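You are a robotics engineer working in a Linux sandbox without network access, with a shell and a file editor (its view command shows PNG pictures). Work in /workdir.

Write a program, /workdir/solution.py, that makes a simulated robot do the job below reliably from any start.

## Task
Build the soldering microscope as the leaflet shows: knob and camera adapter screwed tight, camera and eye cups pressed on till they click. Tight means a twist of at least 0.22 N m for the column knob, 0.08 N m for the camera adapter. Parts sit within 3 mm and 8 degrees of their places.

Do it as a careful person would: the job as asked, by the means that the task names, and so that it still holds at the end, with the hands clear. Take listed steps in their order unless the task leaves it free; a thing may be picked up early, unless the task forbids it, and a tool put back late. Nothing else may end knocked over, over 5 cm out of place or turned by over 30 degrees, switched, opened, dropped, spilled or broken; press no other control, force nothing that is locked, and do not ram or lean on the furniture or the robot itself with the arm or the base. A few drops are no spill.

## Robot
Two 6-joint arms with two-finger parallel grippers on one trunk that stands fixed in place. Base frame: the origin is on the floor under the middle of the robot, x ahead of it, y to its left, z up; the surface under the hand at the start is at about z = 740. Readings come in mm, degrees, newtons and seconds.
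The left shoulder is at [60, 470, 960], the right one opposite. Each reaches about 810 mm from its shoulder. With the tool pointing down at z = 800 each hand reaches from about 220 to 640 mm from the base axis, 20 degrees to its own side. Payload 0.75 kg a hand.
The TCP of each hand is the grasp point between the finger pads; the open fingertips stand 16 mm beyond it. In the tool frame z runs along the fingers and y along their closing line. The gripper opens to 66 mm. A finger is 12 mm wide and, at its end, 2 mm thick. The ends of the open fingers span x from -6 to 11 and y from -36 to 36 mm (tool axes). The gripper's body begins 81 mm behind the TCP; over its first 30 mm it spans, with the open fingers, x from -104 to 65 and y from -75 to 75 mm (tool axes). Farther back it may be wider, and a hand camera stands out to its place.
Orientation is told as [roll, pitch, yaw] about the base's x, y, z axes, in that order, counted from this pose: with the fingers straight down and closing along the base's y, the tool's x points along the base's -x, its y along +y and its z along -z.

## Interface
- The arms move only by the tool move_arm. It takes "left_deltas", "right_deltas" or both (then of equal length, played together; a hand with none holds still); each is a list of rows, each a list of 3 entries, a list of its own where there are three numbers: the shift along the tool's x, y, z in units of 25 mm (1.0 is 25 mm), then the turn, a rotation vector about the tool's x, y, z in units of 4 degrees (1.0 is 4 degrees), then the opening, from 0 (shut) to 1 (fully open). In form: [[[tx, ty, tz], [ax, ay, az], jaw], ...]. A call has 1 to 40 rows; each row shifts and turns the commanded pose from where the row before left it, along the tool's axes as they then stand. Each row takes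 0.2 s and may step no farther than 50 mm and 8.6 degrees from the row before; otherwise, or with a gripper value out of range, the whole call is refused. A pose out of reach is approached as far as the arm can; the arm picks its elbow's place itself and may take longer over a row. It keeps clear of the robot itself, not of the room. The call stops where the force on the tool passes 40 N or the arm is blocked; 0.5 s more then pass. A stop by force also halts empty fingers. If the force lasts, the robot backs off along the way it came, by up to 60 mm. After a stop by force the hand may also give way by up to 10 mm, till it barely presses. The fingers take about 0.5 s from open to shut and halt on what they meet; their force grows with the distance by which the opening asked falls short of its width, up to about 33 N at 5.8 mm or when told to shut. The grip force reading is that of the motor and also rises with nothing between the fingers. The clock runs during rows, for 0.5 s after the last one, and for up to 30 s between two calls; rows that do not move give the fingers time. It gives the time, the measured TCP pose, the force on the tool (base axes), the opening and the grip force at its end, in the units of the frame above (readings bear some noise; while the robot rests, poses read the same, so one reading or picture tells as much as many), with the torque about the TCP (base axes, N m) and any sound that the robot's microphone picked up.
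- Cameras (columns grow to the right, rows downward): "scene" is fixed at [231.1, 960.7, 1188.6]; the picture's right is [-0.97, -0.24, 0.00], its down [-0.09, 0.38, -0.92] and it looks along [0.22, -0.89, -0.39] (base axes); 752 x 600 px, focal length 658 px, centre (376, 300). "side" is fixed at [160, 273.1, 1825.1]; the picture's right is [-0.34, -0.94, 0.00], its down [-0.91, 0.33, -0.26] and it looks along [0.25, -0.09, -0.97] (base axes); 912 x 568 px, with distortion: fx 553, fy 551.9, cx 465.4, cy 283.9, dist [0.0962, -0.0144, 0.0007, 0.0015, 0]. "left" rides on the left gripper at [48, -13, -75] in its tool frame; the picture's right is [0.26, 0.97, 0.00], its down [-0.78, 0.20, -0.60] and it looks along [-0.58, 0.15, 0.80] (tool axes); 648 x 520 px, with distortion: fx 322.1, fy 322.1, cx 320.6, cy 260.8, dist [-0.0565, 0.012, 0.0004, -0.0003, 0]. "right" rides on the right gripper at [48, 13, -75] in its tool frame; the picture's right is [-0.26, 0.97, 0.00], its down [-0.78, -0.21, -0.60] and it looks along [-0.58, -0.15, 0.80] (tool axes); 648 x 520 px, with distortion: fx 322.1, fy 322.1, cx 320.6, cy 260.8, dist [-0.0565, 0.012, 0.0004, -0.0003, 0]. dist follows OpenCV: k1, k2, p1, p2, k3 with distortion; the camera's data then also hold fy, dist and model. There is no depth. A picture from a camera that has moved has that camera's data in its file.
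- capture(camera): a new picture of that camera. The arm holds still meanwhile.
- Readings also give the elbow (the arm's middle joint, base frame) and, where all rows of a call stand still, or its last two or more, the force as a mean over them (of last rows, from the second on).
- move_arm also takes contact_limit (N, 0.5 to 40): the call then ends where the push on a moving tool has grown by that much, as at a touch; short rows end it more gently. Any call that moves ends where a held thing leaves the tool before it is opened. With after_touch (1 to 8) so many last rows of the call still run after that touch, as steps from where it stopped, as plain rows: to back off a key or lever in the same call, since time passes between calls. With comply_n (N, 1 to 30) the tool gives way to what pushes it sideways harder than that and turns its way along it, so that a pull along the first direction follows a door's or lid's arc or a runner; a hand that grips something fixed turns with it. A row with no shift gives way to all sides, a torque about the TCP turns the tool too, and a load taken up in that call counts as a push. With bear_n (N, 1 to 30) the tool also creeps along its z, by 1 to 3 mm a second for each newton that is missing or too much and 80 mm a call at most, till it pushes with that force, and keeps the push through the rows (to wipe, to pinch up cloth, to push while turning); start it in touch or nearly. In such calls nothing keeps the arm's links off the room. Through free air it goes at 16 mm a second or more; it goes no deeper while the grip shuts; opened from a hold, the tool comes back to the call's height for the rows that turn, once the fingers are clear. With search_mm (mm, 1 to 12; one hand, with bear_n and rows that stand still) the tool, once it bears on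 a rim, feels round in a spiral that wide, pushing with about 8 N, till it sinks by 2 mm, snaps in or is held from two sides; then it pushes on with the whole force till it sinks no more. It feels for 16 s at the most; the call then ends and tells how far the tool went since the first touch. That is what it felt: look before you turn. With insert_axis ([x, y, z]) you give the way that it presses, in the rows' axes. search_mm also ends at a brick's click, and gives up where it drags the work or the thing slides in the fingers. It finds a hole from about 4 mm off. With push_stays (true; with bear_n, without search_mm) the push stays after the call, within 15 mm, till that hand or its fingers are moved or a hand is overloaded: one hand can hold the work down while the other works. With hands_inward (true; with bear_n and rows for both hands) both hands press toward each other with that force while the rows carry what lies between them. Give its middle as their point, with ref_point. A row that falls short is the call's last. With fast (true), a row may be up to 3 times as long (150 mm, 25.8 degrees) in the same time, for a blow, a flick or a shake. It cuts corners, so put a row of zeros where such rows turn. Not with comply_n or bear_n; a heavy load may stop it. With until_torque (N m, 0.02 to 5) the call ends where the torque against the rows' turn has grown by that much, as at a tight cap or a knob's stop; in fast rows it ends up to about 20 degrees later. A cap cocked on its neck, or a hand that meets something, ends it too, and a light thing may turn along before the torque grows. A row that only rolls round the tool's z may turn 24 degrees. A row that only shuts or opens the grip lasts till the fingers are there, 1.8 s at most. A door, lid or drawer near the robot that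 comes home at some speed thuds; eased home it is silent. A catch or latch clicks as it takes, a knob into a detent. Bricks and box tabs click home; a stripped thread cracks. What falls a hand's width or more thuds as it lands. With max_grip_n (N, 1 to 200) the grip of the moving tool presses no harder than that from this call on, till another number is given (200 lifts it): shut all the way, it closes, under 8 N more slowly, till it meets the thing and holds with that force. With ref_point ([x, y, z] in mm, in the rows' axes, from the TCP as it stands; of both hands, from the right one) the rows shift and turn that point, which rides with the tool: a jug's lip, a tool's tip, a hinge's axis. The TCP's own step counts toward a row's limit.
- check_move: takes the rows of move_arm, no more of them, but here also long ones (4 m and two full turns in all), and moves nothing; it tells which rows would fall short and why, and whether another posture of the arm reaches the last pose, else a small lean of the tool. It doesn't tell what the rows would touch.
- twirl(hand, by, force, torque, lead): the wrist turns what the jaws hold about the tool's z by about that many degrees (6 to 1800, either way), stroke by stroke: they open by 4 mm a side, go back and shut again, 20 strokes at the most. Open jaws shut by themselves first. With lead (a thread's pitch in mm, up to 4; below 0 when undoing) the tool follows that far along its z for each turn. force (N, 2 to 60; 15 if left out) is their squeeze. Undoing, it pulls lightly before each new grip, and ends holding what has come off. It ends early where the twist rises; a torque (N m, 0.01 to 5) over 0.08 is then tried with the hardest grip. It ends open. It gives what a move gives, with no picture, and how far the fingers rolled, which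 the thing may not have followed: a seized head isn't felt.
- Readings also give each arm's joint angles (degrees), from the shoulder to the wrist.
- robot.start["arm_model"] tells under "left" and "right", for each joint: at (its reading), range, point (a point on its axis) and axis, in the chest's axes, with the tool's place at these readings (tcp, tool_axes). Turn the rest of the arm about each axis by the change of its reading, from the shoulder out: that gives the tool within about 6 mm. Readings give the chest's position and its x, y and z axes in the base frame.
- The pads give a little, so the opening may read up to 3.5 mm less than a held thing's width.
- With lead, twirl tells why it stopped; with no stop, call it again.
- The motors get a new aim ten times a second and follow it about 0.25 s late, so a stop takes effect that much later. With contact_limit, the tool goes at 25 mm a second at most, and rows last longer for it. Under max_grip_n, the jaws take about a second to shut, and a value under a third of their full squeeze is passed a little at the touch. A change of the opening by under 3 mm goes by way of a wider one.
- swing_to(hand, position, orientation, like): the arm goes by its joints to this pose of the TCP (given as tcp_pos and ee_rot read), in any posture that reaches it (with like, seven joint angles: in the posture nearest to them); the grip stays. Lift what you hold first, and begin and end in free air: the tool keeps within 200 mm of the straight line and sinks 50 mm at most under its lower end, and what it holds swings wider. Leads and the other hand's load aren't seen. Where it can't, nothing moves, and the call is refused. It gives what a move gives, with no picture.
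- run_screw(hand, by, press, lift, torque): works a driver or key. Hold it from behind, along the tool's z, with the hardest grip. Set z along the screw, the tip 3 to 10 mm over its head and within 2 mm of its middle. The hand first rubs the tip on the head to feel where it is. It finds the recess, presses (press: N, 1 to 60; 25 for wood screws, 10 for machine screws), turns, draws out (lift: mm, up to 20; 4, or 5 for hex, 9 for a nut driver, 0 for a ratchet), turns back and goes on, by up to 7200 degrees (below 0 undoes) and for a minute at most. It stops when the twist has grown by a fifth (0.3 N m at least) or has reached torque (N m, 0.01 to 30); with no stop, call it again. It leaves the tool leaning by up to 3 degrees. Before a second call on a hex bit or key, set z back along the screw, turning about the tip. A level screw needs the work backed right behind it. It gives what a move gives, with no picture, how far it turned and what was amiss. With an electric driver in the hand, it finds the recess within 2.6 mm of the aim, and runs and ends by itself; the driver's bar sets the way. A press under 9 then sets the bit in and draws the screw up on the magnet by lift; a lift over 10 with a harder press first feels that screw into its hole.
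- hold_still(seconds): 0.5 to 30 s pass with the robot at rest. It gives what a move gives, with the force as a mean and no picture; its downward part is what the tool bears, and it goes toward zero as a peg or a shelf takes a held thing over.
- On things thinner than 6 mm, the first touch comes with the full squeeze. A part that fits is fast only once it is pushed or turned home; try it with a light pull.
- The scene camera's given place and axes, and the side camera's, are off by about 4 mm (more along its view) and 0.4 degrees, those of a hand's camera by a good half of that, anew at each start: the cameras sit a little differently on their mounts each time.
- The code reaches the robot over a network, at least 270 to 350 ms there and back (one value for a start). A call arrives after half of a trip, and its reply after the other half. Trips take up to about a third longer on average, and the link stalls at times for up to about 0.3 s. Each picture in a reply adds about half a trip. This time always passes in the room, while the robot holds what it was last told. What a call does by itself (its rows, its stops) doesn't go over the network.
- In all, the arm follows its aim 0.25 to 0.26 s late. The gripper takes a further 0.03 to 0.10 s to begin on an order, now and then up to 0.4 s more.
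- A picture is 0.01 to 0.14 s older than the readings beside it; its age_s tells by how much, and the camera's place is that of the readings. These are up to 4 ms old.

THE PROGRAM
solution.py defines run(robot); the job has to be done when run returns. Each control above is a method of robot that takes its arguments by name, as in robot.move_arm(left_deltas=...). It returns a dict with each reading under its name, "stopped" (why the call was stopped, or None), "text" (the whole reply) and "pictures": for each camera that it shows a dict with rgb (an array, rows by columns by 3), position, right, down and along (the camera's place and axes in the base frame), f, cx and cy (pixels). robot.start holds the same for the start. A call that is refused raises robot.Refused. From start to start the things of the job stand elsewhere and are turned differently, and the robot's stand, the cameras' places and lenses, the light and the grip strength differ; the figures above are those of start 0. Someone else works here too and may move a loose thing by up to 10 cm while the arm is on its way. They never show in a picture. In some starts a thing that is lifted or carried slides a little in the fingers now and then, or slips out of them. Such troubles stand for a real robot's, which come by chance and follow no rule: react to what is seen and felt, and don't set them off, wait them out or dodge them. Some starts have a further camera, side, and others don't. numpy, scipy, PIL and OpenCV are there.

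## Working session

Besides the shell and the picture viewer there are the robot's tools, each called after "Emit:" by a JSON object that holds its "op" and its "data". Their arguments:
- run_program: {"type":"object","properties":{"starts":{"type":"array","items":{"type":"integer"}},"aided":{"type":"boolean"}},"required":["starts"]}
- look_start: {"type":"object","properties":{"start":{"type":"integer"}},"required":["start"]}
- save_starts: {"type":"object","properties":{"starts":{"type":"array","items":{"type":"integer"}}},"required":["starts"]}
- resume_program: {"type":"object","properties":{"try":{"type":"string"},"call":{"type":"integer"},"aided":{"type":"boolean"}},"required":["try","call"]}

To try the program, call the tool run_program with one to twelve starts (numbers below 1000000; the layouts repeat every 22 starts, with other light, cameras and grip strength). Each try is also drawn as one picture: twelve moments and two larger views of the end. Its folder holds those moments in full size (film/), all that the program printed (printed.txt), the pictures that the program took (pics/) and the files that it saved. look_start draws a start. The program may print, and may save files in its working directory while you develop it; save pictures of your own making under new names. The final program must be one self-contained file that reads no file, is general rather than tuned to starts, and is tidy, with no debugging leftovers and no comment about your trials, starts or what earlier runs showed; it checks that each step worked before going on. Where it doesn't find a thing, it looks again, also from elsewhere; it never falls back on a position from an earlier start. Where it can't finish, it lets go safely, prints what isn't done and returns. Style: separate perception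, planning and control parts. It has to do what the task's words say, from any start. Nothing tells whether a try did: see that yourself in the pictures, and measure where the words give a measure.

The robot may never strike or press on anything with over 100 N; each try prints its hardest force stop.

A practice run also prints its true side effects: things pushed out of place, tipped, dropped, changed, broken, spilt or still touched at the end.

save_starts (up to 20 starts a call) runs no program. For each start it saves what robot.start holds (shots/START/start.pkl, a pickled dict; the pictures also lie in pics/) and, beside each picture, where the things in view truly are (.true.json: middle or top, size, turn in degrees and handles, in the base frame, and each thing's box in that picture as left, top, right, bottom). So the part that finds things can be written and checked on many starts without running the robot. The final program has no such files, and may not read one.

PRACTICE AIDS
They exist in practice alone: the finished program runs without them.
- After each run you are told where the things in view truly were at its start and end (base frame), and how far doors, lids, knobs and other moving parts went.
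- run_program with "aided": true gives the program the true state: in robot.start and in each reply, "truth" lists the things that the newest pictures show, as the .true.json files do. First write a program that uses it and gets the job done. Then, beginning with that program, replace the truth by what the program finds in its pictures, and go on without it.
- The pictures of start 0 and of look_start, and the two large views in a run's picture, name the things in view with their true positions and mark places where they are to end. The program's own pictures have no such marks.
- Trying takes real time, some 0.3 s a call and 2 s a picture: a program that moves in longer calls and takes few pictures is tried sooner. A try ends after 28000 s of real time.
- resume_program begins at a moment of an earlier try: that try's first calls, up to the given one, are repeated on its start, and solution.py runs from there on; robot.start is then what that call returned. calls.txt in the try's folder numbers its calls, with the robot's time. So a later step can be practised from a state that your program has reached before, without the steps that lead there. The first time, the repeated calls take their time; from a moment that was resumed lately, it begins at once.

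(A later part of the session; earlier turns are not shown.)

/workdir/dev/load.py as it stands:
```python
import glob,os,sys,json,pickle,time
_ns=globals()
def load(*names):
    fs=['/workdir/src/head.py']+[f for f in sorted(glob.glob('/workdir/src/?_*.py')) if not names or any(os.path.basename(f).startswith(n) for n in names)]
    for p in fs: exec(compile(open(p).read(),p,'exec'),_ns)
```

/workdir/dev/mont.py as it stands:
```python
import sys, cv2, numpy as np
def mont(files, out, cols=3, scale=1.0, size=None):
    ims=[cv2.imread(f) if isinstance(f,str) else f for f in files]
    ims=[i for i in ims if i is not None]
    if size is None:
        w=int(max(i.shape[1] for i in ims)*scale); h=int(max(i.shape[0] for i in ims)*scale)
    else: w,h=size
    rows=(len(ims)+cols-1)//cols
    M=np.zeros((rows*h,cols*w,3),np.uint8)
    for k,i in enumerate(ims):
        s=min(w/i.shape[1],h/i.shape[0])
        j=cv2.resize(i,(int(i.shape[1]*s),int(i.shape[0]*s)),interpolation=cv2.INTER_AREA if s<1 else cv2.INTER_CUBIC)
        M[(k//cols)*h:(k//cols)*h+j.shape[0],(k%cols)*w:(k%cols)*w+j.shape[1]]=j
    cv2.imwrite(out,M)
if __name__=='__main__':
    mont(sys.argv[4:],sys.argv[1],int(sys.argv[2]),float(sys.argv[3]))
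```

```bash
cd /workdir; cat src/i_handling.py src/h_scene.py
```

```text
# ======================================================================================
# Control: taking hold of parts and putting them down
# ======================================================================================


class Handler:
    """Picks, carries and pushes parts; it knows each hand's latest move, and where a part went astray."""

    def __init__(self, shop):
        self.shop, self.world = shop, shop.world
        self.moves, self.astray = {}, None

    def lose(self, thing, why):
        self.astray, thing.pose, thing.is_caught = thing.middle, None, False
        return Setback(f"the {thing.kind.name} {why}")

    def is_empty(self, arm):
        return arm.opening < self.moves[arm.hand].width - 6

    def inspect(self, arm, thing, earlier=()):
        """Looks at a loose part and at those round it, and notes which are no longer there."""
        others = [t for t in self.world.loose() if t is not thing]
        others = sorted(others, key=lambda t: norm(t.middle - thing.middle))[:0 if earlier else 3]
        for loose in (thing, *others):
            self.world.loosen(loose, 2.0 if loose is thing else 0.7)
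        fit = self.shop.look(arm, [thing, *others], earlier=earlier)
        note("inspect", thing, fit, *[f"{t.kind.name} {fit.tally([t])}" for t in others])
        for loose in (thing, *others):
            if fit.misses(loose, fit.views[:1], 0.5 if loose is thing else 0.25) or (earlier and fit.tally([loose])[0] < 40):
                raise self.lose(loose, "is not where it was")
        return fit.views[0]

    def close_on(self, arm, move, look):
        """Brings the fingers round a part, with a look on the way, and shuts them; returns its pose in the tool frame."""
        thing, self.moves[arm.hand], arm.jaw = move.thing, move, move.opening / FULL_OPENING

        def tool(back):
            return shifted(thing.pose @ move.grip @ pose(-back * UP), -1.5 * (thing.kind is WASHER) * UP)

        self.shop.go(arm, [tool(back) for back in (45, 60, 80)])
        if norm(arm.tool[:3, 3] - tool(0)[:3, 3]) > 54:
            arm.glide(tool(45), 10.0)
        run_up = RunUp(arm, tool(0), -tool(0)[:3, 2], 30.0)
        run_up.to(tool(29))
        arm.learn(tool(29), 0.9)
        look()
        for _ in range(3):
            run_up.to(tool(0))
            miss = twist_between(tool(0), arm.tool)[:3]
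            note("in", miss, arm.stopped or "")
            if not 1.6 < norm(miss) < 7 or arm.stopped:
                break
            arm.learn(tool(0), 0.7)
        if norm(miss) > 3.5:
            raise Setback(f"the fingers do not get round the {thing.kind.name}")
        place = inverse(arm.tool) @ thing.pose
        arm.set_jaw(0, 5)
        note("shut", move.width, arm.opening)
        if not -4.5 < arm.opening - move.width < 2.5:
            raise Setback(f"the fingers have not closed on the {thing.kind.name}")
        return shifted(place, [0, -apply(place, move.grip[:3, 3])[1], 0])

    def pick(self, move):
        """Takes a part up; returns the arm, or None if the part lies otherwise than was thought."""
        thing, planned, tool = move.thing, move.thing.pose, move.thing.pose @ move.grip
        arm = self.shop.take_arm(move.hand)
        arm.jaw = move.opening / FULL_OPENING
        sight, side = (tool @ arm.calibration.mount)[:3, 2], tool[:3, 1]
        slant = sight * [0.7, 0.7, 1] + side * math.copysign(0.6, side @ (thing.middle - shoulder(arm.hand))) - 0.2 * UP
        near = arm.calibration.joints(tool @ pose(-30 * UP))
        self.shop.face(arm, thing.middle, np.add((150, 200, 280), thing.kind.radius), slant, near)
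        far = self.inspect(arm, thing)
        if thing.kind.difference(planned, thing.pose) > 6:
            return None
        arm.hold = Hold(thing, self.close_on(arm, move, lambda: self.inspect(arm, thing, [far])), move.contact)
        arm.glide(shifted(arm.tool, move.lift))
        self.look(arm)
        note("held", thing, FIT, twist_between(arm.hold.rest, arm.hold.place))
        return arm

    def look(self, arm, helper=None, shaken=False):
        """Looks at a held part, and makes sure that it is still there."""
        self.shop.look(arm, (), helper, shaken=shaken)
        if self.is_empty(arm):
            raise Slip(f"the {arm.held.kind.name} has slipped from the fingers")

    def let_go(self, arm):
        arm.relax()
        arm.hold = None
        arm.set_jaw(self.moves[arm.hand].opening if arm.hand in self.moves else arm.opening, 4)
        arm.glide(arm.tool @ pose(-38 * UP), 10.0)

    def set_down(self, arm, goal):
        thing = arm.held

        def tool(rise):
            return shifted(goal, rise * UP) @ inverse(arm.hold.place)

        self.shop.go(arm, [tool(rise) for rise in (30, 50, 80)])
        self.look(arm)
        arm.glide(tool(-1.0), 7.0)
        for _ in range(2):
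            if thing.pose[2, 3] > goal[2, 3] + 1.5:
                arm.glide(tool(-2.0), 3.0)
        note("down", twist_between(tool(0), arm.tool), arm.force)
        self.let_go(arm)
        thing.pose = shifted(goal, (thing.pose - goal)[:3, 3] * [1, 1, 0])
        self.inspect(arm, thing)

    def steady(self, arm, thing, choices):
        """A hand takes hold of a seated part, clear of the first set of solids that allows it; tells whether it could."""
        move = next(filter(None, (self.shop.planner(thing, solids).in_place([arm.hand]) for solids in choices)), None)
        if move is not None:
            note("steady", move.width, (thing.pose @ move.grip)[:3, 2], move.grip[:3, 3])
            self.close_on(arm, move, lambda: self.shop.look(arm, [thing]))
        return move is not None

    def straighten(self, step):
        """Turns a seated part that has swung aside back to its place, with the tips of shut fingers."""
        thing, move = step.thing, self.shop.planner(step.thing).poke(step.swing(self.world))
        if move is None:
            raise Setback(f"the {thing.kind.name} cannot be set straight")
        arm = self.shop.take_arm(move.hand)
        self.moves[arm.hand], arm.jaw = move, 0.0

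        def tool(back):
            straight = turned_about(thing.pose, apply(thing.pose, step.mouth), rot_z(step.swing(self.world)))
            return shifted(straight @ move.grip, back * move.lift)

        def swung():
            return (thing.pose @ move.grip - tool(0))[:3, 3] @ move.lift

        self.shop.go(arm, [tool(swung() + back) for back in (22, 35)])
        helper = arm.partner if self.shop.face_assembly(arm.partner) else None
        run_up, aim = RunUp(arm, tool(0), move.lift), 0.0
        run_up.to(tool(swung() + 7))
        arm.learn(tool(swung() + 7), 0.8)
        for attempt in range(4):
            self.shop.look(arm, [thing], helper, shaken=True)
            note("poke", thing, FIT, step.swing(self.world), swung(), twist_between(tool(0), arm.tool)[:3], arm.force, yaws())
            if swung() < 0.6:
                break
            aim = max(aim - 0.7 * swung() * (attempt > 0), -4.0)
            run_up.to(tool(aim))
        arm.glide(tool(swung() + 25), 8.0)
# ======================================================================================
# Control: taking the arms round the room, and looking
# ======================================================================================


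class Workshop:
    """The two arms and what they know of the table."""

    def __init__(self, robot):
        self.robot, self.world = robot, World()
        self.arms = {hand: Arm(robot, hand) for hand in HANDS}
        for hand, arm in self.arms.items():
            arm.partner = self.arms[OTHER[hand]]

    def space(self, arm, alone=False):
        """The room as an arm meets it now, or would without the other."""
        load = None if arm.held is None else apply(arm.hold.place, arm.held.kind.skin)
        field = self.world.field([arm.held], [] if alone else [arm.partner.solid])
        return Space(arm.calibration, field, max(arm.opening, arm.jaw * FULL_OPENING), load)

    def try_to_go(self, arm, postures, space=None):
        """Takes an arm to the first of some joint postures to which it has a free route; tells whether it had."""
        space = space or self.space(arm)
        routes = (space.route(arm.q, q) for q in itertools.islice((q for q in postures if q is not None), 4))
        route = next(filter(None, routes), None)
        if route is not None:
            arm.travel(*route)
            if arm.stopped:
                raise Setback(f"the {arm.hand} arm was stopped on its way: {arm.stopped}")
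        return route is not None

    def go(self, arm, tools):
        """Takes the tool to the first of some poses that leaves it room, or else to the roomiest."""
        space = self.space(arm)
        postures = [q for q in map(arm.calibration.joints, tools) if q is not None]
        if not self.try_to_go(arm, sorted(postures, key=lambda q: -min(space.gap(q), 17.0)), space):
            raise Setback(f"the {arm.hand} arm finds no free way")

    def face(self, arm, point, distances, direction, near=None, unhidden=True):
        """Points a hand's camera at a point; tells whether that could be done."""
        space = self.space(arm)
        obstacles = Solid.union([self.world.obstacles([arm.held, arm.partner.held]), arm.partner.solid]) if unhidden else None
        return self.try_to_go(arm, space.lookouts(point, distances, direction, arm.q if near is None else near, obstacles), space)

    def park(self, arm):
        """Takes an arm out of the way, if it has a free route."""
        return np.abs(arm.q - PARKED).max() < 6 or self.try_to_go(arm, [PARKED])

    def take_arm(self, hand):
        """The arm of that side, with the other one out of its way."""
        arm = self.arms[hand]
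        if not (self.park(arm.partner) or (self.park(arm) and self.park(arm.partner))):
            raise Setback(f"the {arm.partner.hand} arm finds no way out")
        return arm

    def shot(self, arm):
        """A picture from a hand's camera, with what both arms hide in it."""
        view, other = arm.picture(), arm.partner
        camera = inverse(arm.tool @ arm.calibration.mount)
        view.blockers = finger_blockers(camera @ arm.tool, arm.opening) + finger_blockers(camera @ other.tool, other.opening)
        view.blockers += other.solid.subset(np.s_[2:]).placed(camera).bounding_planes()
        return arm, view, arm.q

    def look(self, arm, things=(), helper=None, earlier=(), shaken=False):
        """Takes pictures, and fits the hands' cameras, what the first holds, the assembly and the given things to them."""
        seated = sorted(self.world.seated(), key=lambda t: t.solid.distance(arm.tool[None, :3, 3], 999)[0])
        shots = [self.shot(a) for a in (arm, helper) if a is not None]
        near = [thing for top in [*things, *seated[:4]] for thing in top.stack if thing is not self.world.stand]
        return self.interpret(shots, list(dict.fromkeys(near)), earlier, shaken)

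    def interpret(self, shots, things=(), earlier=(), shaken=False):
        """Fits cameras and things to new shots and earlier views, and learns from that where the arms truly are."""
        world, (holder, first, posture), marks = self.world, shots[0], [self.world.mat, self.world.stand, *things]
        world.steady(shaken)
        changes = [arm.calibration.place(view, q) for arm, view, q in shots]
        views, hold = [view for _, view, _ in shots] + list(earlier), holder.hold
        before = {mover: mover.pose for mover in [world.stand, *world.seated(), *things, *views]}

        def run_fit():
            for mover, where in before.items():
                mover.pose = where
            if hold is not None:
                hold.ready(first.pose @ inverse(holder.calibration.mount))
            return Fit(views, marks + [holder.held] * (hold is not None), world, holder.held).run()

        fit = run_fit()
        for thing in world.seated():
            if has_swung(thing, fit):
                before.update({rider: rider.pose for rider in world.seated() if thing in rider.stack})
                world.steady(shaken)
                fit = run_fit()
        if hold is not None:
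            if hold.has_slipped(fit, holder.calibration.mount):
                fit = run_fit()
            hold.take_in(fit, holder.calibration.mount)
        placed = False
        for (arm, view, _), change in reversed(list(zip(shots, changes))):
            found, expected = fit.tally(marks, [view])
            placed = found > max(25, 0.5 * expected) or (placed and fit.support(holder.held, views[1:]) > 0.5)
            if placed:
                arm.calibration.learn(change, twist_between(before[view], view.pose), view.cov, fit.cov_of(view))
                view.cov = fit.cov_of(view)
            else:
                view.pose = before[view]
        keep_what_shows(fit, [thing for thing in (world.stand, *world.parts) if thing in before], before)
        if hold is not None:
            holder.held.pose = holder.calibration.tool(posture) @ hold.place
        return fit

    def watch(self, holder, point):
        """Brings the other hand's camera to where it sees a point from aside of the holder's line of sight."""
        helper, across = holder.partner, unit(holder.tool[:3, 1] * [1, 1, 0])
        natural = unit((point - shoulder(helper.hand)) * [1, 1, 0])
        direction = unit(across * np.sign(across @ natural) + natural) - 0.4 * UP
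        return helper if self.face(helper, point, (150, 190, 250, 320), direction) else None

    def locate_stand(self):
        """Finds the mat with the stand on it; its pose then anchors everything else."""
        pictures = {name: picture for name, picture in self.robot.start["pictures"].items() if name not in HANDS}
        for _ in range(3):
            views = [View(picture) for picture in pictures.values()]
            where = find_mat(views)
            if where is not None:
                both = Thing(MAT_WITH_STAND, where, spread((8, 8, 0), (0, 0, 1.5)))
                Fit(views, [both], self.world).run()
                self.world.mat.pose = self.world.stand.pose = both.pose
                return
            pictures = {name: self.robot.capture(camera=name)["pictures"][name] for name in pictures}
        raise Setback("the mat is not in sight")

    def sweep(self, arm, spots, turn=0.0):
        """Shots from above of some points of the bench, each from its distance and from a side of its own."""
        shots = []
        for index, (point, distance) in enumerate(spots):
            direction = unit(point - shoulder(arm.hand)) * [0.5, 0.5, 0] + rot_z(140 * index + turn) @ [0.25, 0, -1]
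            if self.face(arm, point, (distance, distance + 70), direction, unhidden=False):
                shots.append(self.shot(arm))
        return shots

    def survey(self, turn=0.0):
        """Looks over the whole table with both hands; returns the views."""
        views = []
        for hand in HANDS:
            arm, side = self.take_arm(hand), SIDE[hand]
            spots = [((0, 40 * side), 360), ((-50, 0), 330)]
            for row, y in enumerate((80, 200, 320, 450)):
                spots += [((x, y * side), 265 + x / 8) for x in (-140, 20, 180)[::1 - 2 * (row % 2)]]
            shots = self.sweep(arm, [(apply(self.world.mat.pose, (*spot, 15)), distance) for spot, distance in spots], turn)
            if not arm.calibration.is_mounted:
                arm.calibration.mount = fit_mount(hand, [(view, arm.opening) for _, view, _ in shots[::3]])
                arm.calibration.is_mounted = True
                for _, view, _ in shots:
                    view.blockers = finger_blockers(inverse(arm.calibration.mount), arm.opening)
            views += [self.interpret([shot]).views[0] for shot in shots]
        return views

    def take_stock(self):
        """Finds all that is on the table, with the arms kept well above it meanwhile."""
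        world = self.world
        self.locate_stand()
        behind = apply(world.stand.pose, (COLUMN_X + 90, 0, 0))[0]
        world.clutter = [Solid.of(box((190, 1300), (-1200, 1200), (TABLE_Z, TABLE_Z + 85), WOOD)
                                  + box((behind, 1300), (-1200, 1200), (TABLE_Z, TABLE_Z + 280), WOOD))]
        world.map_fixtures()
        views = self.survey()
        world.clutter = []
        finder = Finder(views, world)
        finder.find_leaflet()
        finder.find_cloths()
        for thing, guess in finder.find(world.parts).items():
            if guess.lift:
                world.clutter.append(Solid.of(tube(16, -guess.lift, -0.5, WOOD, at=thing.pose[:3, 3])))
        world.map_fixtures()

    def face_assembly(self, arm):
        """Points a hand's camera at the assembly from its side of the front; tells whether that could be done."""
        arm.jaw, point = 1.0, apply(self.world.stand.pose, (30, 0, 150))
        return self.face(arm, point, (290, 340, 400), (0.8, -0.45 * SIDE[arm.hand], -0.4), unhidden=False)

    def review(self):
        """Looks at the assembly with both hands."""
        arms = [arm for arm in self.arms.values() if self.face_assembly(arm)]
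        if not arms:
            raise Setback("no hand gets a view of the microscope")
        return self.interpret([self.shot(arm) for arm in arms], self.world.seated(), shaken=True)

    def planner(self, thing, further=()):
        return Planner(self.world, {hand: arm.calibration for hand, arm in self.arms.items()}, thing, further=further)

    def search(self, point, attempt):
        """Looks for the parts that have gone astray, round a point or else all over the table; each attempt from other sides."""
        world, turn = self.world, 50.0 * attempt + 70 * (point is None)
        for arm in self.arms.values():
            arm.jaw = 1.0
        if point is None:
            views = self.survey(turn)
        else:
            arm = self.take_arm(min(HANDS, key=lambda hand: norm(point - shoulder(hand))))
            spots = [(np.r_[point[:2], TABLE_Z + 20] + rot_z(turn + angle) @ (55, 0, 0), 270) for angle in (0, 90, 180, 270)]
            views = [self.interpret([shot]).views[0] for shot in self.sweep(arm, spots, turn)]
        if views:
            for thing in world.loose():
                world.loosen(thing)
                nearest = sorted(views, key=lambda view: norm(view.eye - thing.middle))[:4]
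                where, fit = thing.pose, Fit(nearest, [thing], world).run(rough=False)
                if fit.support(thing) < 0.6:
                    thing.pose = None if fit.misses(thing) else where
            Finder(views, world).find([t for t in world.parts if t.pose is None], max(0.66 - 0.04 * attempt, 0.5))
```

```bash
cd /workdir; cat src/g_control.py; sed -n 1,140p src/f_grasps.py
```

```text
# ======================================================================================
# Control: moving soft arms with friction to where they should be
# ======================================================================================

STILL = ([0.0, 0.0, 0.0], [0.0, 0.0, 0.0])
PLAY, PLAY_UNDER_LOAD = np.array([0.28, 0.22, 0.46, 0.16, 0.13, 0.33]), np.array([0, 0.72, 0, 0, 0, 0])
SAG = np.array([1.7, 0.7, 0.55, 0.32])
STIFFNESS = np.array([1.2, 3.0, 3.3, 0.5, 0.45, 0.17])


def eased(length):
    """Shares of a way of `length` full rows at which rows end, with a gentle start and stop."""
    steps = np.array([0.4, 0.8] + [1.0] * max(math.ceil(length - 2.4), 0) + [0.7, 0.35, 0.15])
    return np.cumsum(steps) / steps.sum()


class Arm:
    """One arm with its gripper and camera.

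    A joint stays put while its command lies within its play of it, and trails the command by that much while
    it moves. `slack` is the command less the reading, apart from the arm's sag; each move is led by the play.
    """

    def __init__(self, robot, hand):
        self.robot, self.hand = robot, hand
        self.calibration = Calibration(hand)
        self.slack, self.jaw = np.zeros(6), 1.0
        self.hold, self.partner, self.sounds = None, None, []
        self.read(robot.start)

    def settle_on(self, T):
        """Refines the coarse joint readings so that they give the finer reading of the tool's pose."""
        for _ in range(3):
            now, points, axes = chain(self.hand, self.q)
            change = np.c_[np.radians(np.cross(axes, now[:3, 3] - points)), 3 * axes]
            gap = twist_between(now, T) * [1, 1, 1, 3, 3, 3]
            self.q = self.q + np.linalg.solve(change @ change.T + 0.02 * np.eye(6), change @ gap)

    def read(self, reply):
        roll, pitch, yaw = reply[f"{self.hand}_ee_rot"]
        self.q = np.delete(np.array(reply[f"{self.hand}_joint angles"], float), 2)
        self.settle_on(pose(reply[f"{self.hand}_tcp_pos"], rot_z(yaw) @ rot_y(pitch) @ rot_x(roll) @ TOOL_DOWN))
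        self.opening = float(reply[f"{self.hand}_opening"])
        self.force = np.array(reply[f"{self.hand}_wrist_force"], float)
        self.torque = np.array(reply[f"{self.hand}_wrist_torque"], float)
        self.stopped = reply.get("stopped")
        self.sounds += re.findall("snap|click|pop", " ".join(re.findall("heard.*", reply.get("text", "").lower())))
        if self.hold is not None:
            self.held.pose = self.tool @ self.hold.place

    @property
    def held(self):
        return self.hold and self.hold.thing

    @property
    def tool(self):
        return self.calibration.tool(self.q)

    @property
    def solid(self):
        return arm_solid(self.hand, self.q, self.tool, self.opening)

    def picture(self):
        """A new view from the hand's camera, whose pose is still the motors' reading."""
        return View(self.robot.capture(camera=self.hand)["pictures"][self.hand])

    def play(self, q):
        """The joints' play in one posture or many; at the shoulder it grows with the load."""
        return PLAY + PLAY_UNDER_LOAD * np.abs(gravity_loads(self.hand, q)[..., :1])

    def aim(self, command):
        """The tool pose to ask for, so that the sagging joints get a command."""
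        return forward(self.hand, command - np.r_[0, SAG * gravity_loads(self.hand, command), 0])

    def send(self, commands, rest=2, wait=0, **options):
        """Plays commanded joint postures as rows, with some rows at rest before and after."""
        rows, command = [STILL] * wait, self.q + self.slack
        before = self.aim(command)
        for command in commands:
            after = self.aim(command)
            step = inverse(before) @ after
            turn = vec_of(step[:3, :3]).round(4)
            count = max(1, math.ceil(norm(step[:3, 3]) / 48), math.ceil(norm(turn) / 8.3))
            rows += [((rot_vec(-turn * k / count) @ step[:3, 3] / (25 * count)).tolist(), (turn / (4 * count)).tolist())
                     for k in range(count)]
            before = after
        rows = [[*row, self.jaw] for row in rows + [STILL] * rest]
        for first in range(0, len(rows), 40):
            reply, resting = self.robot.move_arm(**{f"{self.hand}_deltas": rows[first:first + 40]}, **options), self.partner.q
            self.read(reply)
            self.partner.read(reply)
            self.partner.slack = self.partner.slack + resting - self.partner.q
            if self.stopped:
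                break
        self.slack = np.zeros(6) if self.stopped else command - self.q
        if self.held is not None and "left the tool" in (self.stopped or ""):
            raise Slip(f"the {self.held.kind.name} slipped from the fingers")

    def lead(self, postures):
        """For each posture in turn, the slack with which each joint gets there; a joint at rest is eased."""
        slacks, before, slack = [], self.q, self.slack
        for q, play in zip(postures, self.play(postures)):
            moving = np.abs(q - before) > 0.004
            slack = np.where(moving, np.sign(q - before) * play, np.clip(slack, -0.6 * play, 0.6 * play))
            slacks.append(slack)
            before = np.where(moving, q, before)
        return np.array(slacks)

    def follow(self, postures, **options):
        """Moves through joint postures in free air."""
        start, slacks = self.q, self.lead(postures)
        self.send(postures + slacks, **options)
        if not self.stopped:
            play = self.play(postures[-1])
            way = np.sign(slacks[-1]) * (np.abs(slacks[-1]) > 0.9 * play)
            arrived = (way != 0) & (((self.q - start) * way > 0.04) | (np.abs(postures[-1] - start) > 4))
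            self.slack = np.where(arrived, way * play, np.clip(self.slack, -play, play))

    def travel(self, postures, gaps):
        """Moves along a route, the slower the less room there is."""
        tools = forward(self.hand, postures)
        steps = np.array([twist_between(a, b) for a, b in zip(tools, tools[1:])])
        rows = np.max([np.linalg.norm(steps[:, :3], axis=1) / 36, np.linalg.norm(steps[:, 3:], axis=1) / 7,
                       np.abs(np.diff(postures, axis=0)).max(1) / 8], 0)
        pace = np.clip(gaps[1:] / TRAVEL_GAP, 0.4, 1.0 if self.hold is None else 0.75)
        length = np.r_[0, np.cumsum(rows / pace + 1e-9)]
        places = eased(length[-1]) * length[-1]
        self.follow(np.array([np.interp(places, length, column) for column in postures.T]).T)

    def postures_along(self, poses):
        """Joint readings for true tool poses that lead on from where the tool is."""
        here = self.calibration.joints(self.tool)
        postures = [self.calibration.joints(T) for T in poses]
        if here is None or any(q is None for q in postures):
            raise Setback(f"the {self.hand} arm cannot reach that far")
        return np.array(postures) + (self.q - here if np.abs(self.q - here).max() < 1 else 0)

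    def line(self, goal, step):
        """Tool poses on the straight way to a goal, at most `step` mm apart."""
        start = self.tool
        twist = twist_between(start, goal)
        length = max(norm(twist[:3]), 4 * norm(twist[3:])) / step
        shares = eased(length) if length > 2 else np.array([0.45, 0.85, 1.0])
        return [nudged(start, twist * share) for share in shares]

    def glide(self, goal, step=14.0, **options):
        """Moves the tool straight to a pose through free air."""
        self.follow(self.postures_along(self.line(goal, step)), **options)

    def push(self, postures, force, **options):
        """Follows postures while in touch, with the joints wound up to exert a force at the TCP."""
        T, points, axes = chain(self.hand, self.q)
        windup = np.cross(axes, T[:3, 3] - points) @ force / 1000 / STIFFNESS
        shares = np.minimum(np.arange(1, len(postures) + 1) / min(len(postures), 3), 1)
        self.send(postures + self.lead(postures) + np.outer(shares, windup), **options)

    def press(self, goal, force=(0, 0, 0), step=3.0, **options):
        """Moves the tool straight toward a pose while in touch."""
        self.push(self.postures_along(self.line(goal, step)), force, **options)

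    def learn(self, goal, gain, free=None):
        """Corrects the slack by how far the arm has missed a goal, or only the line through it along `free`."""
        miss = twist_between(self.tool, goal)
        if free is not None:
            miss = np.r_[miss[:3] - free * (miss[:3] @ free), 0, 0, 0]
        here, there = self.postures_along([self.tool, nudged(self.tool, miss)])
        self.slack = self.slack - gain * (there - here)

    def relax(self):
        """Lets the command come back to where the arm is, so that it presses on nothing."""
        if np.abs(self.slack / self.play(self.q)).max() > 0.3:
            self.send([self.q + self.slack * share for share in (0.5, 0.15, 0.0)])

    def set_jaw(self, opening, rest=3, **options):
        self.jaw = float(np.clip(opening / FULL_OPENING, 0, 1))
        self.send([], rest=rest, **options)


class RunUp:
    """A repeatable way to bring an arm to poses along an axis.

    Each joint comes from the same side every time, and from far enough to take up its play.
    """

    PROFILE = np.array([(1, 1), (1, 1), (1, 1), (0.85, 0.55), (0.68, 0.15), (0.5, 0), (0.32, 0), (0.16, 0), (0.05, 0), (0, 0)])

    def __init__(self, arm, goal, axis, rise=15.0):
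        low, high = arm.postures_along([goal, shifted(goal, rise * axis)])
        T, points, axes = chain(arm.hand, low)
        play, self.arm, self.way = arm.play(low), arm, high - low
        side = np.sign(self.way + 0.5 * play * np.clip(np.cross(axes, T[:3, 3] - points) @ axis / 100, -1, 1))
        travel = np.maximum(side * self.way, 0)
        self.lead = side * play
        self.offsets = side * (self.PROFILE @ [travel, np.maximum(play - travel, 0)]) - self.lead
        self.offsets[:2] += 2 * self.lead

    def to(self, goal, **options):
        arm = self.arm
        end = arm.postures_along([goal])[0]
        back = float(np.clip((end + self.way - arm.q) @ self.way / (self.way @ self.way), 0, 1))
        lift = [arm.q + self.lead * lead + self.way * back * share for lead, share in ((0.6, 0.25), (1, 0.65))]
        arm.send(np.r_[lift, end + self.offsets], **options)

# ======================================================================================
# Planning: where the parts belong, how to grip them, and which hand takes them there
# ======================================================================================


KNOB_DRAG = 1.2  # Degrees by which tightening the knob turns the parts on the column back.


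class Step:
    """One step of the leaflet: a kind of part and its seat, in the frame of the part that bears it or of the stand.

    The part meets its mate `travel` above the seat; the fingers may let go `drop` above it. A part with a thread
    of some `pitch` is tight at some `twist` (N m).
    """

    def __init__(self, kind, seat, travel, on=None, drop=0.0, pitch=0.0, twist=0.0, clicks=False):
        self.kind, self.seat, self.travel, self.on = kind, seat, travel, on
        self.drop, self.pitch, self.twist, self.clicks = drop, pitch, twist, clicks
        self.mouth, self.locks, self.thing = kind.mouth, clicks or pitch > 0, None

    def bearer(self, world):
        return world.stand if self.on is None else self.on.thing

    def goal(self, world):
        return (world.stand.pose if self.on is None else self.on.frame(world)) @ self.seat

    def swing(self, world):
        """The turn about its mouth that would set the seated part straight."""
        return yaw_of(inverse(self.thing.pose) @ self.goal(world))

    def way_out(self, world, thing, spare):
        """The shift that takes a part off this mate, or else just up, with some room to spare."""
        seat = self.goal(world) @ pose(self.mouth)
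        mouth = apply(inverse(seat), apply(thing.pose, self.mouth if thing.pose[2, 2] > 0 else 2 * thing.kind.middle))
        if norm(mouth[:2]) < 6 and -5 < mouth[2] < self.travel + 5:
            return seat[:3, 2] * (self.travel - mouth[2] + spare)
        return 2 * spare * UP

    def frame(self, world):
        """Pose of the seated part; a round one is given the turn of its seat."""
        goal, actual = self.goal(world), self.thing.pose
        if not self.kind.is_round:
            return actual
        return pose(actual[:3, 3], swing(goal[:3, 2], actual[:3, 2]) @ goal[:3, :3])


def leaflet_steps():
    def on_column(z):
        return pose((COLUMN_X, 0, z))

    sides, ahead = (-1, 1), turned_about(pose(), RING_LIGHT.mouth, rot_z(KNOB_DRAG))
    light = Step(RING_LIGHT, ahead @ pose((0, 0, 119.4)), 92.8)
    holder = Step(FOCUS_ARM, ahead @ pose((0, 0, 165.4)), 46.8)
    zoom = Step(ZOOM, pose((0, 0, -14.2)), 31.6, holder)
    head = Step(HEAD, pose((0, 0, 69.8)), 8.2, zoom)
    adapter = Step(ADAPTER, pose((12, 0, 31.6)), 5.2, head, pitch=1.0, twist=0.08)
    eyepieces = [Step(EYEPIECE, pose((-16.7, 33 * side, 31.6), rot_y(-30)) @ pose((0, 0, 7.8)), 21.3, head) for side in sides]
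    return [Step(PLATE, pose((0, 0, 22.7)), 4.5, drop=2.5),
            *(Step(CLIP, pose((42, 34 * side, BASE_TOP)), 8) for side in sides),
            *(Step(LAMP, pose((0, 69 * side, BASE_TOP), rot_z(-90 * side)), 14) for side in sides),
            light, Step(LENS, pose((0, 0, 5.5)), 10, light), Step(SLEEVE, on_column(143.4), 68.8), holder,
            Step(WASHER, on_column(209.4), 2.8, drop=3.0), Step(KNOB, on_column(213.4), 5.3, pitch=1.25, twist=0.22),
            zoom, head, adapter, Step(CAMERA, pose((0, 0, 32.1)), 5.8, adapter, clicks=True), *eyepieces,
            *(Step(CUP, pose((0, 0, 43.8)), 5.4, eyepiece, clicks=True) for eyepiece in eyepieces)]


ALL_ROUND = range(0, 360, 15)
PAD = np.array([(x, 0, z) for x in np.arange(-8.5, 13) for z in np.arange(-3.5, 17)
                if -1.6 - 0.35 * (16.5 - z) < x < 8.4 + 0.2 * (17.5 - z)])
FINGERTIP = FINGER_SKIN[FINGER_SKIN[:, 2] > -2]
FINGER_SHANK = FINGER_SKIN[FINGER_SKIN[:, 2] <= -2]


def patch(width, span, tips, frame=None, turns=(0,), cost=0.0, from_below=False, slack=14.0):
    """Grips across a surface that spans a range of heights along the z of a frame: (tool pose, width, opening, contact, cost).

    The fingers lean by any angle and reach down to one of the heights `tips`. They have the surface amid their
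    pads or, at some cost, near their ends.
    """
    frames = [pose() if frame is None else frame]
    frames += [frames[0] @ pose(UP * sum(span), rot_x(180))] * from_below
    grips = []
    for lean, roll, tip in itertools.product(range(0, 91, 10), (0, 180), tips):
        axes = rot_y(-lean) @ TOOL_DOWN @ rot_z(roll)
        lowest = min(axes[2] @ TIP_FRONT, axes[2] @ TIP_BACK)
        heights, before = PAD @ axes[2] - lowest + tip, -99.0
        for start, shallow in ((-4, 0.0), (10, 0.8), (14, 2.0)):
            touching = PAD[(heights > span[0]) & (heights < span[1]) & (PAD[:, 2] > start)]
            if len(touching) > 8 and touching.mean(0) @ axes[0] > before + 2:
                before = touching.mean(0) @ axes[0]
                tool = pose((-before, 0, tip - lowest), axes)
                grips += [(base @ pose(rotation=rot_z(turn)) @ tool, width, min(width + slack, FULL_OPENING), touching.mean(0),
                           cost + shallow + 6 / math.sqrt(len(touching)))
                          for base, turn in itertools.product(frames, turns)]
    return grips


def patches(kind):
    along, across = (0, 180), (90, 270)
    if kind is HEAD:
        grips = [patch(58, (9, 32), (11, 17), pose((0, y, 0)), across) for y in (-36, -18, 0, 18, 36)]
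        grips += [patch(29.6, (6, 29), (10, 15), pose((-16.7, y, 31.6), rot_y(-30)), ALL_ROUND, 2.0) for y in (-33, 33)]
    elif kind is RING_LIGHT:
        grips = [patch(27.4, (1, 11.7), (2.5,), pose((x, 0, 0)), along) for x in (61, 70)]
        grips += [patch(39.6, (0, 24), (13,), pose(kind.mouth), ALL_ROUND, 0.5)]
        grips += [patch(18.1, (1, 15.4), (5, 9), pose(rot_z(turn) @ (0, 33, 0), rot_z(turn)), along, 3.0, slack=10.0)
                  for turn in (0, -20, -40, 180, 200, 220)]
    elif kind is FOCUS_ARM:
        grips = patch(37.4, (8, 23), (14.5,), pose((63.2, 0, 21.6), rot_y(-47)), along, slack=8.0)
        grips = [[grip for grip in grips if grip[0][0, 2] > -0.1]]
    elif kind is LAMP:
        grips = [patch(25.6, (0, 15.5), (3,), None, ALL_ROUND, from_below=True),
                 patch(17.6, (16, 40), (18,), None, ALL_ROUND, 0.3, from_below=True)]
    elif kind is CLIP:
        grips = [patch(15.8, (9.7, 15.5), (8, 10.5), None, ALL_ROUND, from_below=True),
                 patch(15.8, (9.7, 15.5), (2, 5), None, (75, 90, 105, 255, 270, 285), 1.0, from_below=True, slack=9.0)]
    else:
        grips = [patch(*{PLATE: (56, (0, 9), (2.5, 3.5), None, across),
                         LENS: (55.6, (10.3, 19), (8, 12)),
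                         SLEEVE: (35.6, (0, 22), (3, 8, 13)),
                         WASHER: (37.4, (-0.5, 4.5), (1,)),
                         KNOB: (39.6, (10, 22), (7, 11, 14)),
                         ZOOM: (57.8, (32.2, 69.6), (36, 45, 54)),
                         ADAPTER: (31.3, (0, 31.5), (7, 14, 20)),
                         CAMERA: (44, (8.5, 32), (8, 14, 19)),
                         EYEPIECE: (29.7, (22, 43.8), (21, 26, 30)),
                         CUP: (34, (0, 13), (1.5, 3, 7))}[kind], from_below=not kind.reversible)]
    return sum(grips, [])


def room_of(field, tools, opening, backs=()):
    """How much of the wanted clearance the hand has in each of some poses, and drawn back: little at its tips, more behind."""
    body, shanks, room = np.r_[BODY_SKIN, WRIST_SKIN], both_fingers(FINGER_SHANK, opening), np.full(len(tools), 1.0)
    stages = [(field.coarse, body[::9]), (field.fine, both_fingers(FINGERTIP, opening)), (field.coarse, shanks), (field.coarse, body)]
    for measure, points in stages + [(field.coarse, np.r_[shanks, BODY_SKIN][::2] - back * UP) for back in backs]:
        alive = room > LEAST_ROOM
        room[alive] = np.minimum(room[alive], least(measure, tools[alive], points, np.minimum(5.2 - 0.16 * points[:, 2], 18)))
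    return room
```

```bash
cd /workdir; ls runs/031_start48; ls runs/031_start48/film; ls runs | grep 031; grep -A70 "== column knob\|== knob" runs/031_start51/notes.txt | cut -c1-220 | head -150
```

```text
calls.txt
film
film.png
lite.pk
log.pk
notes.txt
ov
pics
printed.txt
solution.py
state_0done.pk
state_10done.pk
state_11done.pk
state_12done.pk
state_13done.pk
state_14done.pk
state_15done.pk
state_16done.pk
state_17done.pk
state_18done.pk
state_1done.pk
state_2done.pk
state_3done.pk
state_4done.pk
state_5done.pk
state_6done.pk
state_7done.pk
state_8done.pk
state_9done.pk
state_alldone.pk
state_stock.pk
states.txt
times.txt
00_0s.png
01_66s.png
02_127s.png
03_242s.png
04_386s.png
05_607s.png
06_984s.png
07_1226s.png
08_1517s.png
09_1870s.png
10_2306s.png
11_2774s.png
031_start48
031_start49
031_start50
031_start51
031_start54
031_start55
031_start58
031_start59
031_start61
031_start62
031_start63
031_start65
440 == column knob right True 39.6 60.0
443 inspect T( -3 -2  0)[107/115 bg 522/589] eyepiece [102 124] camera adapter [63 76] zoom body [84 93]
446 inspect T( -3 -2  0)[130/148 bg 309/346 | 105/115 bg 267/290]
447 in (0.7 0.5 -0.3) 
448 shut 39.6 38.4
450 held T( -3 -1  1)[91/98 bg 199/208] (0.1 0.1 0.5 -0.0 0.3 0.1)
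452 above T( -2 -1  0)[101/107 bg 179/215] (-0.8 1.5 27.6) h 32.9 (0.3 0.1 -0.0) F (1.6 -0.9 1.0) 
456 hover T( -2 -1  1)[97/107 bg 293/324 | 70/74 bg 312/370] (0.1 -0.9 17.7) h 23.0 (0.1 -0.2 0.3) F (0.9 2.4 1.4) 
459 hover T( -2 -0  1)[92/102 bg 291/329 | 55/68 bg 275/332] (1.3 -0.6 4.3) h 9.6 (-0.0 -0.3 -0.2) F (1.6 2.2 3.0) 
460 hop (-0.2 -0.8 0.2) h 5.5 (-0.4 0.1 -0.0) F (-4.5 -2.0 0.6) 
461 hop (-0.2 0.8 5.6) h 10.9 (0.2 0.1 0.3) F (3.1 1.5 2.2) 
462 hop (0.1 0.7 4.5) h 9.8 (0.1 -0.2 0.1) F (1.8 1.9 2.6) 
463 hop (-0.5 -0.1 4.4) h 9.7 (0.1 0.1 0.1) F (1.9 1.8 1.9) 
465 look T( -2 -0  1)[121/129 bg 305/331 | 63/73 bg 264/329] (-0.1 0.9 4.1) h 9.4 (1.3 -0.5 0.2) F (1.9 1.8 1.9) 
466 touch (0.5 0.1 -0.5) h 4.8 (0.1 -0.0 -0.2) F (1.2 1.1 4.8) 
468 look T( -2 -1  0)[107/113 bg 278/307 | 57/70 bg 261/307] ring:1/1 focu:1/1 knob:-31/0z970 (-0.3 -0.3 -0.3) h 5.0 (0.4 0.2 -0.2) F (1.2 1.1 4.8) 
469 range 15 -60 0.0
470 turn (-0.4 -0.4 -0.1) h 5.2 (-0.0 -0.3 -60.7) F (-9.1 -11.9 2.5) 
472 turn 135.3 74.8 38.3 (7.0 10.0 5.0)  (-0.5 -0.1 -0.7) h 4.6 (0.3 0.1 -59.9) F (-8.1 -13.4 0.1) 
474 turn 210.0 74.7 38.5 (16.0 5.0 10.0)  (-0.6 -0.0 -1.1) h 4.2 (0.3 0.1 -60.0) F (-5.8 -11.8 0.2) 
476 turn 285.2 75.2 38.2 (24.0 7.0 6.0)  (-0.7 -0.1 -1.1) h 4.2 (0.0 0.6 -60.2) F (-11.0 -15.3 0.0) 
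479 turn 360.7 75.5 38.6 (16.0 -4.0 11.0) ring:2/1 focu:1/1 knob:-32/0z969 (-0.1 0.2 -1.5) h 3.8 (0.2 0.2 -60.2) F (-5.6 -10.1 0.1) 
481 turn 435.9 75.2 38.2 (32.0 -5.0 9.0)  (-0.9 0.0 -1.3) h 4.0 (0.3 0.1 -60.5) F (-11.4 -15.6 0.3) 
483 turn 511.0 75.1 38.1 (12.0 14.0 8.0)  (-0.7 0.0 -1.2) h 4.1 (0.0 0.3 -60.1) F (-10.7 -15.3 0.0) 
485 turn 585.9 74.8 38.5 (3.0 8.0 12.0)  (-0.1 0.4 -1.6) h 3.7 (0.6 -0.2 -60.0) F (-7.1 -13.2 -0.3) 
488 turn 661.4 75.6 38.7 (13.0 -4.0 1.0) ring:2/1 focu:1/1 knob:27/0z968 (-0.6 0.3 -2.2) h 3.1 (0.4 0.0 -60.4) F (-6.7 -10.3 -0.1) 
490 turn 736.6 75.1 38.3 (37.0 5.0 10.0)  (-0.8 -0.1 -3.9) h 1.4 (0.0 0.4 -60.2) F (-6.8 -11.1 -1.9) 
492 turn 811.9 75.3 38.7 (32.0 6.0 7.0)  (-1.2 0.2 -3.2) h 2.1 (0.1 0.4 -60.3) F (-7.3 -12.7 -1.9) 
494 turn 886.8 74.9 38.5 (30.0 9.0 12.0)  (-1.2 0.0 -3.1) h 2.2 (0.3 0.2 -60.1) F (-9.3 -15.3 -0.2) 
497 turn 962.3 75.5 38.3 (27.0 11.0 10.0) ring:2/1 focu:1/1 knob:83/0z967 (-0.6 0.3 -3.5) h 1.8 (0.1 0.2 -60.2) F (-6.5 -11.2 -0.5) 
499 turn 1036.9 74.7 39.0 (14.0 9.0 7.0)  (-1.3 0.4 -4.3) h 1.0 (0.4 0.2 -59.9) F (-7.8 -12.8 -0.8) 
501 turn 1112.6 75.7 37.9 (27.0 7.0 8.0)  (-0.8 0.5 -3.2) h 2.1 (0.2 0.3 -60.4) F (-7.0 -11.5 -0.8) 
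503 turn 1187.4 74.8 38.4 (10.0 -7.0 7.0)  (-0.7 0.4 -4.9) h 0.4 (0.2 0.3 -60.0) F (-6.6 -11.2 -0.7) 
506 turn 1262.5 75.1 38.3 (9.0 2.0 9.0) ring:2/1 focu:2/1 knob:142/0z966 (-0.8 0.6 -4.5) h 0.8 (0.3 0.3 -60.0) F (-7.6 -12.1 -1.1) 
508 turn 1337.7 75.2 38.4 (13.0 23.0 -1.0)  (-0.5 0.7 -3.5) h 1.8 (0.5 0.3 -60.1) F (-6.2 -9.8 0.9) 
510 turn 1412.1 74.4 38.4 (12.0 -2.0 4.0)  (-1.1 0.5 -4.7) h 0.6 (0.3 0.1 -59.5) F (-5.5 -8.2 -0.8) 
512 turn 1487.2 75.1 38.6 (12.0 14.0 9.0)  (-1.1 0.5 -5.8) h -0.5 (0.2 0.1 -60.0) F (-11.5 -15.2 0.7) 
515 turn 1511.5 24.3 38.0 (17.0 -25.0 -27.0) ring:1/0 focu:1/0 knob:254/0z965 (-0.3 -0.9 -6.0) h -0.7 (-0.3 -0.1 -9.4) F (-4.5 -0.9 -3.4) stopped in row 7 (right hand): the torque grew by the amount
517 turn 1586.1 74.6 38.4 (-14.0 9.0 19.0)  (0.5 0.5 -7.8) h -2.5 (-0.3 -0.2 -59.4) F (-6.5 -10.5 -1.0) 
520 turn 1596.5 10.3 38.5 (7.0 -6.0 -29.0) ring:1/0 focu:0/0 knob:249/0z965 (-0.1 -1.0 -6.5) h -1.2 (-0.1 -0.4 4.5) F (-6.4 -3.0 -1.1) stopped in row 5 (right hand): the torque grew by the amount
521   back (0.1 1.1 -3.7) 
522   back (1.6 -1.6 -6.1) 
525 turn 1630.8 34.3 38.4 (17.0 -4.0 -24.0) ring:1/0 focu:0/0 knob:248/0z965 (-0.8 -0.6 -8.9) h -3.6 (-0.5 0.3 -19.6) F (0.3 -0.5 0.0) stopped in row 14 (right hand): the torque grew by the amoun
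528 turn 1706.0 75.2 38.4 (2.0 -5.0 11.0) ring:1/0 focu:0/0 knob:247/0z965 (-0.7 0.2 -8.0) h -2.7 (-0.5 0.1 -60.0) F (-7.9 -11.5 -1.9) 
531 turn 1720.4 14.4 38.6 (13.0 -4.0 -29.0) ring:1/0 focu:0/0 knob:247/0z965 (-0.0 -0.7 -5.4) h -0.1 (-0.3 -0.2 0.8) F (-4.4 -1.4 -3.7) stopped in row 5 (right hand): the torque grew by the amount
532   back (0.7 0.8 -4.0) 
533   back (-0.4 -0.2 -5.6) 
536 turn 1732.3 12.0 38.7 (17.0 -16.0 -18.0) ring:1/0 focu:0/0 knob:246/0z965 (-0.4 -1.8 -6.2) h -0.9 (-0.6 -0.1 2.8) F (-5.4 -2.8 -2.5) stopped in row 7 (right hand): the torque grew by the amount
537   back (0.3 -0.0 -4.3) 
540 turn 1743.8 11.5 38.5 (18.0 -10.0 -21.0) ring:1/0 focu:0/0 knob:246/0z965 (-0.3 -1.7 -8.8) h -3.5 (-0.6 -0.2 3.5) F (-7.2 -2.6 -2.1) stopped in row 7 (right hand): the torque grew by the amount
541   back (-0.5 1.2 -4.0) 
544 turn 1757.1 13.3 38.5 (22.0 -13.0 -17.0) ring:1/0 focu:0/0 knob:246/0z965 (-0.2 -1.2 -7.0) h -1.7 (-0.6 -0.2 1.5) F (-6.2 -3.1 -2.7) stopped in row 8 (right hand): the torque grew by the amount
545   back (0.5 0.1 -3.9) 
547 turn 1832.0 74.9 38.2 (-1.0 -10.0 3.0)  (-0.6 -0.0 -5.5) h -0.2 (0.0 -0.4 -59.5) F (-7.6 -11.9 -2.2) 
550 turn 1833.2 1.2 38.7 (6.0 -9.0 -51.0) ring:1/0 focu:0/0 knob:245/0z965 (0.4 -0.1 -3.7) h 1.6 (0.2 -0.2 14.3) F (-12.4 -7.2 -2.4) stopped in row 2 (right hand): the torque grew by the amount
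551   back (0.3 0.4 -4.5) 
553 turn 1908.1 74.9 38.3 (11.0 7.0 37.0)  (0.4 -0.4 -6.3) h -1.0 (-0.3 -0.5 -59.8) F (-5.1 -12.7 -2.0) 
556 turn 1908.7 0.6 38.9 (-3.0 -11.0 -40.0) ring:1/0 focu:0/0 knob:244/0z965 (-0.0 -0.3 -2.4) h 2.9 (-0.2 0.3 13.9) F (-10.5 -7.4 -2.0) stopped in row 3 (right hand): the torque grew by the amount
557   back (0.2 0.6 -4.9) 
559 turn 1983.4 74.7 38.1 (-11.0 -2.0 21.0)  (0.1 -0.1 -3.6) h 1.7 (0.1 -0.9 -59.8) F (-6.5 -11.7 -1.6) 
562 turn 1984.4 1.0 38.7 (2.0 -8.0 -49.0) ring:1/0 focu:0/0 knob:242/0z965 (0.1 -0.6 -2.5) h 2.8 (0.1 -0.3 13.9) F (-12.0 -7.0 -1.5) stopped in row 3 (right hand): the torque grew by the amount
563   back (1.4 0.2 -3.5) 
566 turn 1998.1 13.7 38.4 (0.0 -3.0 -35.0) ring:1/0 focu:0/0 knob:242/0z965 (-0.3 -1.2 -5.7) h -0.4 (-0.4 -1.1 1.0) F (-2.9 -0.3 -2.7) stopped in row 7 (right hand): the torque grew by the amount
567   back (0.1 0.7 -4.0) 
568   back (0.5 -1.0 -4.4) 
571 turn 2015.3 17.2 38.4 (11.0 3.0 -25.0) ring:1/0 focu:0/0 knob:242/0z965 (-0.5 -0.9 -8.5) h -3.2 (-0.7 -0.1 -2.7) F (-4.4 -2.2 -1.1) stopped in row 9 (right hand): the torque grew by the amount
572   back (-0.2 0.4 -3.9) 
573   back (1.0 -0.3 -6.4) 
576 turn 2033.4 18.1 38.7 (6.0 -8.0 -23.0) ring:1/0 focu:0/0 knob:242/0z965 (-0.9 -1.5 -7.6) h -2.3 (-0.5 -0.0 -2.9) F (-5.0 -0.5 -1.0) stopped in row 9 (right hand): the torque grew by the amount
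577   back (0.8 0.0 -3.9) 
578   back (-0.5 0.9 -3.7) 
```

```bash
cd /workdir; cat dev/rec.py | head -80; cat dev/c.py | head -80
```

```text
# dev-only: records calls, replays them offline
import pickle,time,glob,json,cv2,numpy as np,os
class Rec:
    current=None
    def __init__(s,robot,base=0): Rec.current=s; s._last=('start',{}); s.t0=time.time(); s.base=base; s._r=robot; s.start=robot.start; s.Refused=robot.Refused; s.log=[('start',{},s._strip(robot.start),0)]; s.t=0; s.truth=None; s.t0=time.time()
    def _strip(s,r):
        o={k:v for k,v in r.items() if k!='pictures'}
        o['pictures']={c:{**p,'rgb':cv2.imencode('.png',np.asarray(p['rgb']),[cv2.IMWRITE_PNG_COMPRESSION,1])[1]} for c,p in (r.get('pictures') or {}).items()}
        with open('log.pk','ab') as f: pickle.dump((getattr(s,'_last',('start',{})),o),f)
        return None
    def __getattr__(s,n):
        f=getattr(s._r,n)
        def g(**k):
            t=time.time(); r=f(**k); s.t+=time.time()-t; s.truth=r.get('truth') if n=='capture' else s.truth; s._last=(n,k); s.log.append((n,time.time()-t,s._strip(r))); return r
        return g
def readlog(d,pics=True):
    out=[]
    with open(d+'/log.pk','rb') as f:
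        while True:
            try: (n,k),r=pickle.load(f)
            except EOFError: return out
            out.append((n,k,r))
def unpack(r): return {**r,'pictures':{c:{**p,'rgb':cv2.imdecode(p['rgb'],1)} for c,p in r['pictures'].items()}}
class End(BaseException): pass
class Replay:
    class Refused(Exception): pass
    def __init__(s,d,i=0): s.L=readlog(d); s.start=unpack(s.L[0][2]); s.i=i
    def __getattr__(s,n):
        def g(**k):
            j=s.i+1
            if n=='capture':
                while j<len(s.L) and s.L[j][0]!='capture': j+=1
            elif j<len(s.L) and s.L[j][0]=='capture': return unpack([l for l in s.L[:j] if l[0]!='capture'][-1][2])
            if j>=len(s.L): raise End()
            s.i=j; return unpack(s.L[j][2])
        return g
import os; os.environ['OMP_NUM_THREADS']='1'; os.environ['OPENBLAS_NUM_THREADS']='1'
import sys; sys.path.insert(0,'/workdir/dev')
import load as L; L.load(); globals().update({k:v for k,v in L._ns.items() if not k.startswith('_')})
from rec import *
from mont import mont
cv2.setNumThreads(1)
np.set_printoptions(precision=2,suppress=True,linewidth=200)
def TT(r,h):
    a,b,c=r[h+'_ee_rot']; return pose(r[h+'_tcp_pos'],rot_z(c)@rot_y(b)@rot_x(a)@TOOL_DOWN)
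def fmt(a,w=6,p=2): return ''.join(f'{x:{w}.{p}f}' for x in a)
import json
def truth(s):
    seen={}
    for f in sorted(glob.glob(f'/workdir/shots/{s%22}/pics/*.true.json')):
        for t in json.load(open(f))['things']: seen[(t['name'],tuple(t['centre']))]=t
    return list(seen.values())
def kind_of(n): return [k for k in KIT if k.name in n and not(k is CAMERA)][0]
import state
def vs_truth(th):
    r=Rec.current; tr=r and r.truth
    tr=tr and (tr['things'] if isinstance(tr,dict) else tr)
    c=[np.array(t['centre']) for t in tr or [] if th is not None and th.pose is not None and th.kind.name in t['name'] and th.kind is not CAMERA]
    return 'T(%s)'%fmt(min((th.middle-x for x in c),key=norm),3,0) if c else ''
class FIT: last=None; count=0
def yaws(arm=None):
    r=Rec.current
    if r is None: return ''
    if arm is not None:
        FIT.count+=1
        if r.truth is None or not(FIT.count%4==0 or arm.stopped): return ''
        r.capture(camera=arm.hand)
    return ' '.join(f"{n[:4]}:{x['yaw']+90:.0f}/{x['tilt']}"+(f"z{x['centre'][2]:.0f}" if n in('knob','adapter') else '') for n in ('ring light','focus','head','knob','adapter') for x in r.truth or [] if n in x['name'] and x['centre'][2]>830)
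def tell(m,what,*a): note(what,m.thing,*a,m.state[:3,3],f"h {m.height:.1f}",vec_of(m.state[:3,:3]),"F",m.arm.force,(m.arm.stopped or "")[:60],*m.arm.sounds[-2:])
def note(*a):
    out=[]; th=None
    for x in a:
        if x is FIT: x=FIT.last
        if isinstance(x,Thing): th=x
        elif isinstance(x,Fit): out.append(vs_truth(th)+'['+' | '.join(('%d/%d '%tuple(x.tally([th],[v])) if th else '')+'bg %d/%d'%tuple(x.tally([t for t in x.things if t is not th],[v])) for v in x.views)+']')
        elif isinstance(x,np.ndarray): out.append('('+' '.join(f'{v:.1f}' for v in x.ravel())+')')
        elif isinstance(x,float): out.append(f'{x:.1f}')
        else: out.append(str(x))
    r=Rec.current
    open('notes.txt','a').write((f'{r.base+len(r.log)-1} ' if r else '')+' '.join(out)+'\n')
def checkpoint(ws,name,extra=None):
    ws.extra=extra; state.save(ws,name)
L._ns.update(note=note,checkpoint=checkpoint,FIT=FIT,yaws=yaws,tell=tell)
def overlay(w,view,things,name):
    im=view.image[...,::-1].copy()
    for t in things:
        if t.pose is not None and view.inside(view.project(apply(t.pose,t.kind.skin))).any():
            e=Edges(view,t.solid,w.solids([t]),6,300)
            for u in e.uv: cv2.circle(im,(int(u[0]*4),int(u[1]*4)),3,(0,255,255) if t.kind in(MAT,STAND) else (255,0,255),-1,cv2.LINE_AA,shift=2)
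    os.makedirs('ov',exist_ok=True); cv2.imwrite(f'ov/{name}.jpg',im)
def with_overlays():
    old=Workshop.interpret
    def new(self,shots,*a,**k):
        fit=FIT.last=old(self,shots,*a,**k)
        if len(fit.things)>2:
            for k,v in enumerate(fit.views[:len(shots)]): overlay(self.world,v,fit.things,self.robot.base+len(self.robot.log)-len(shots)+k)
        return fit
    Workshop.interpret=new
def resume(robot,run,name):
    base=dict(l.split() for l in open(f'/workdir/runs/{run}/states.txt'))[name]; open('base.txt','w').write(base+' '+run)
    return state.restore(f'/workdir/runs/{run}/state_{name}.pk',Rec(robot,int(base)))
```

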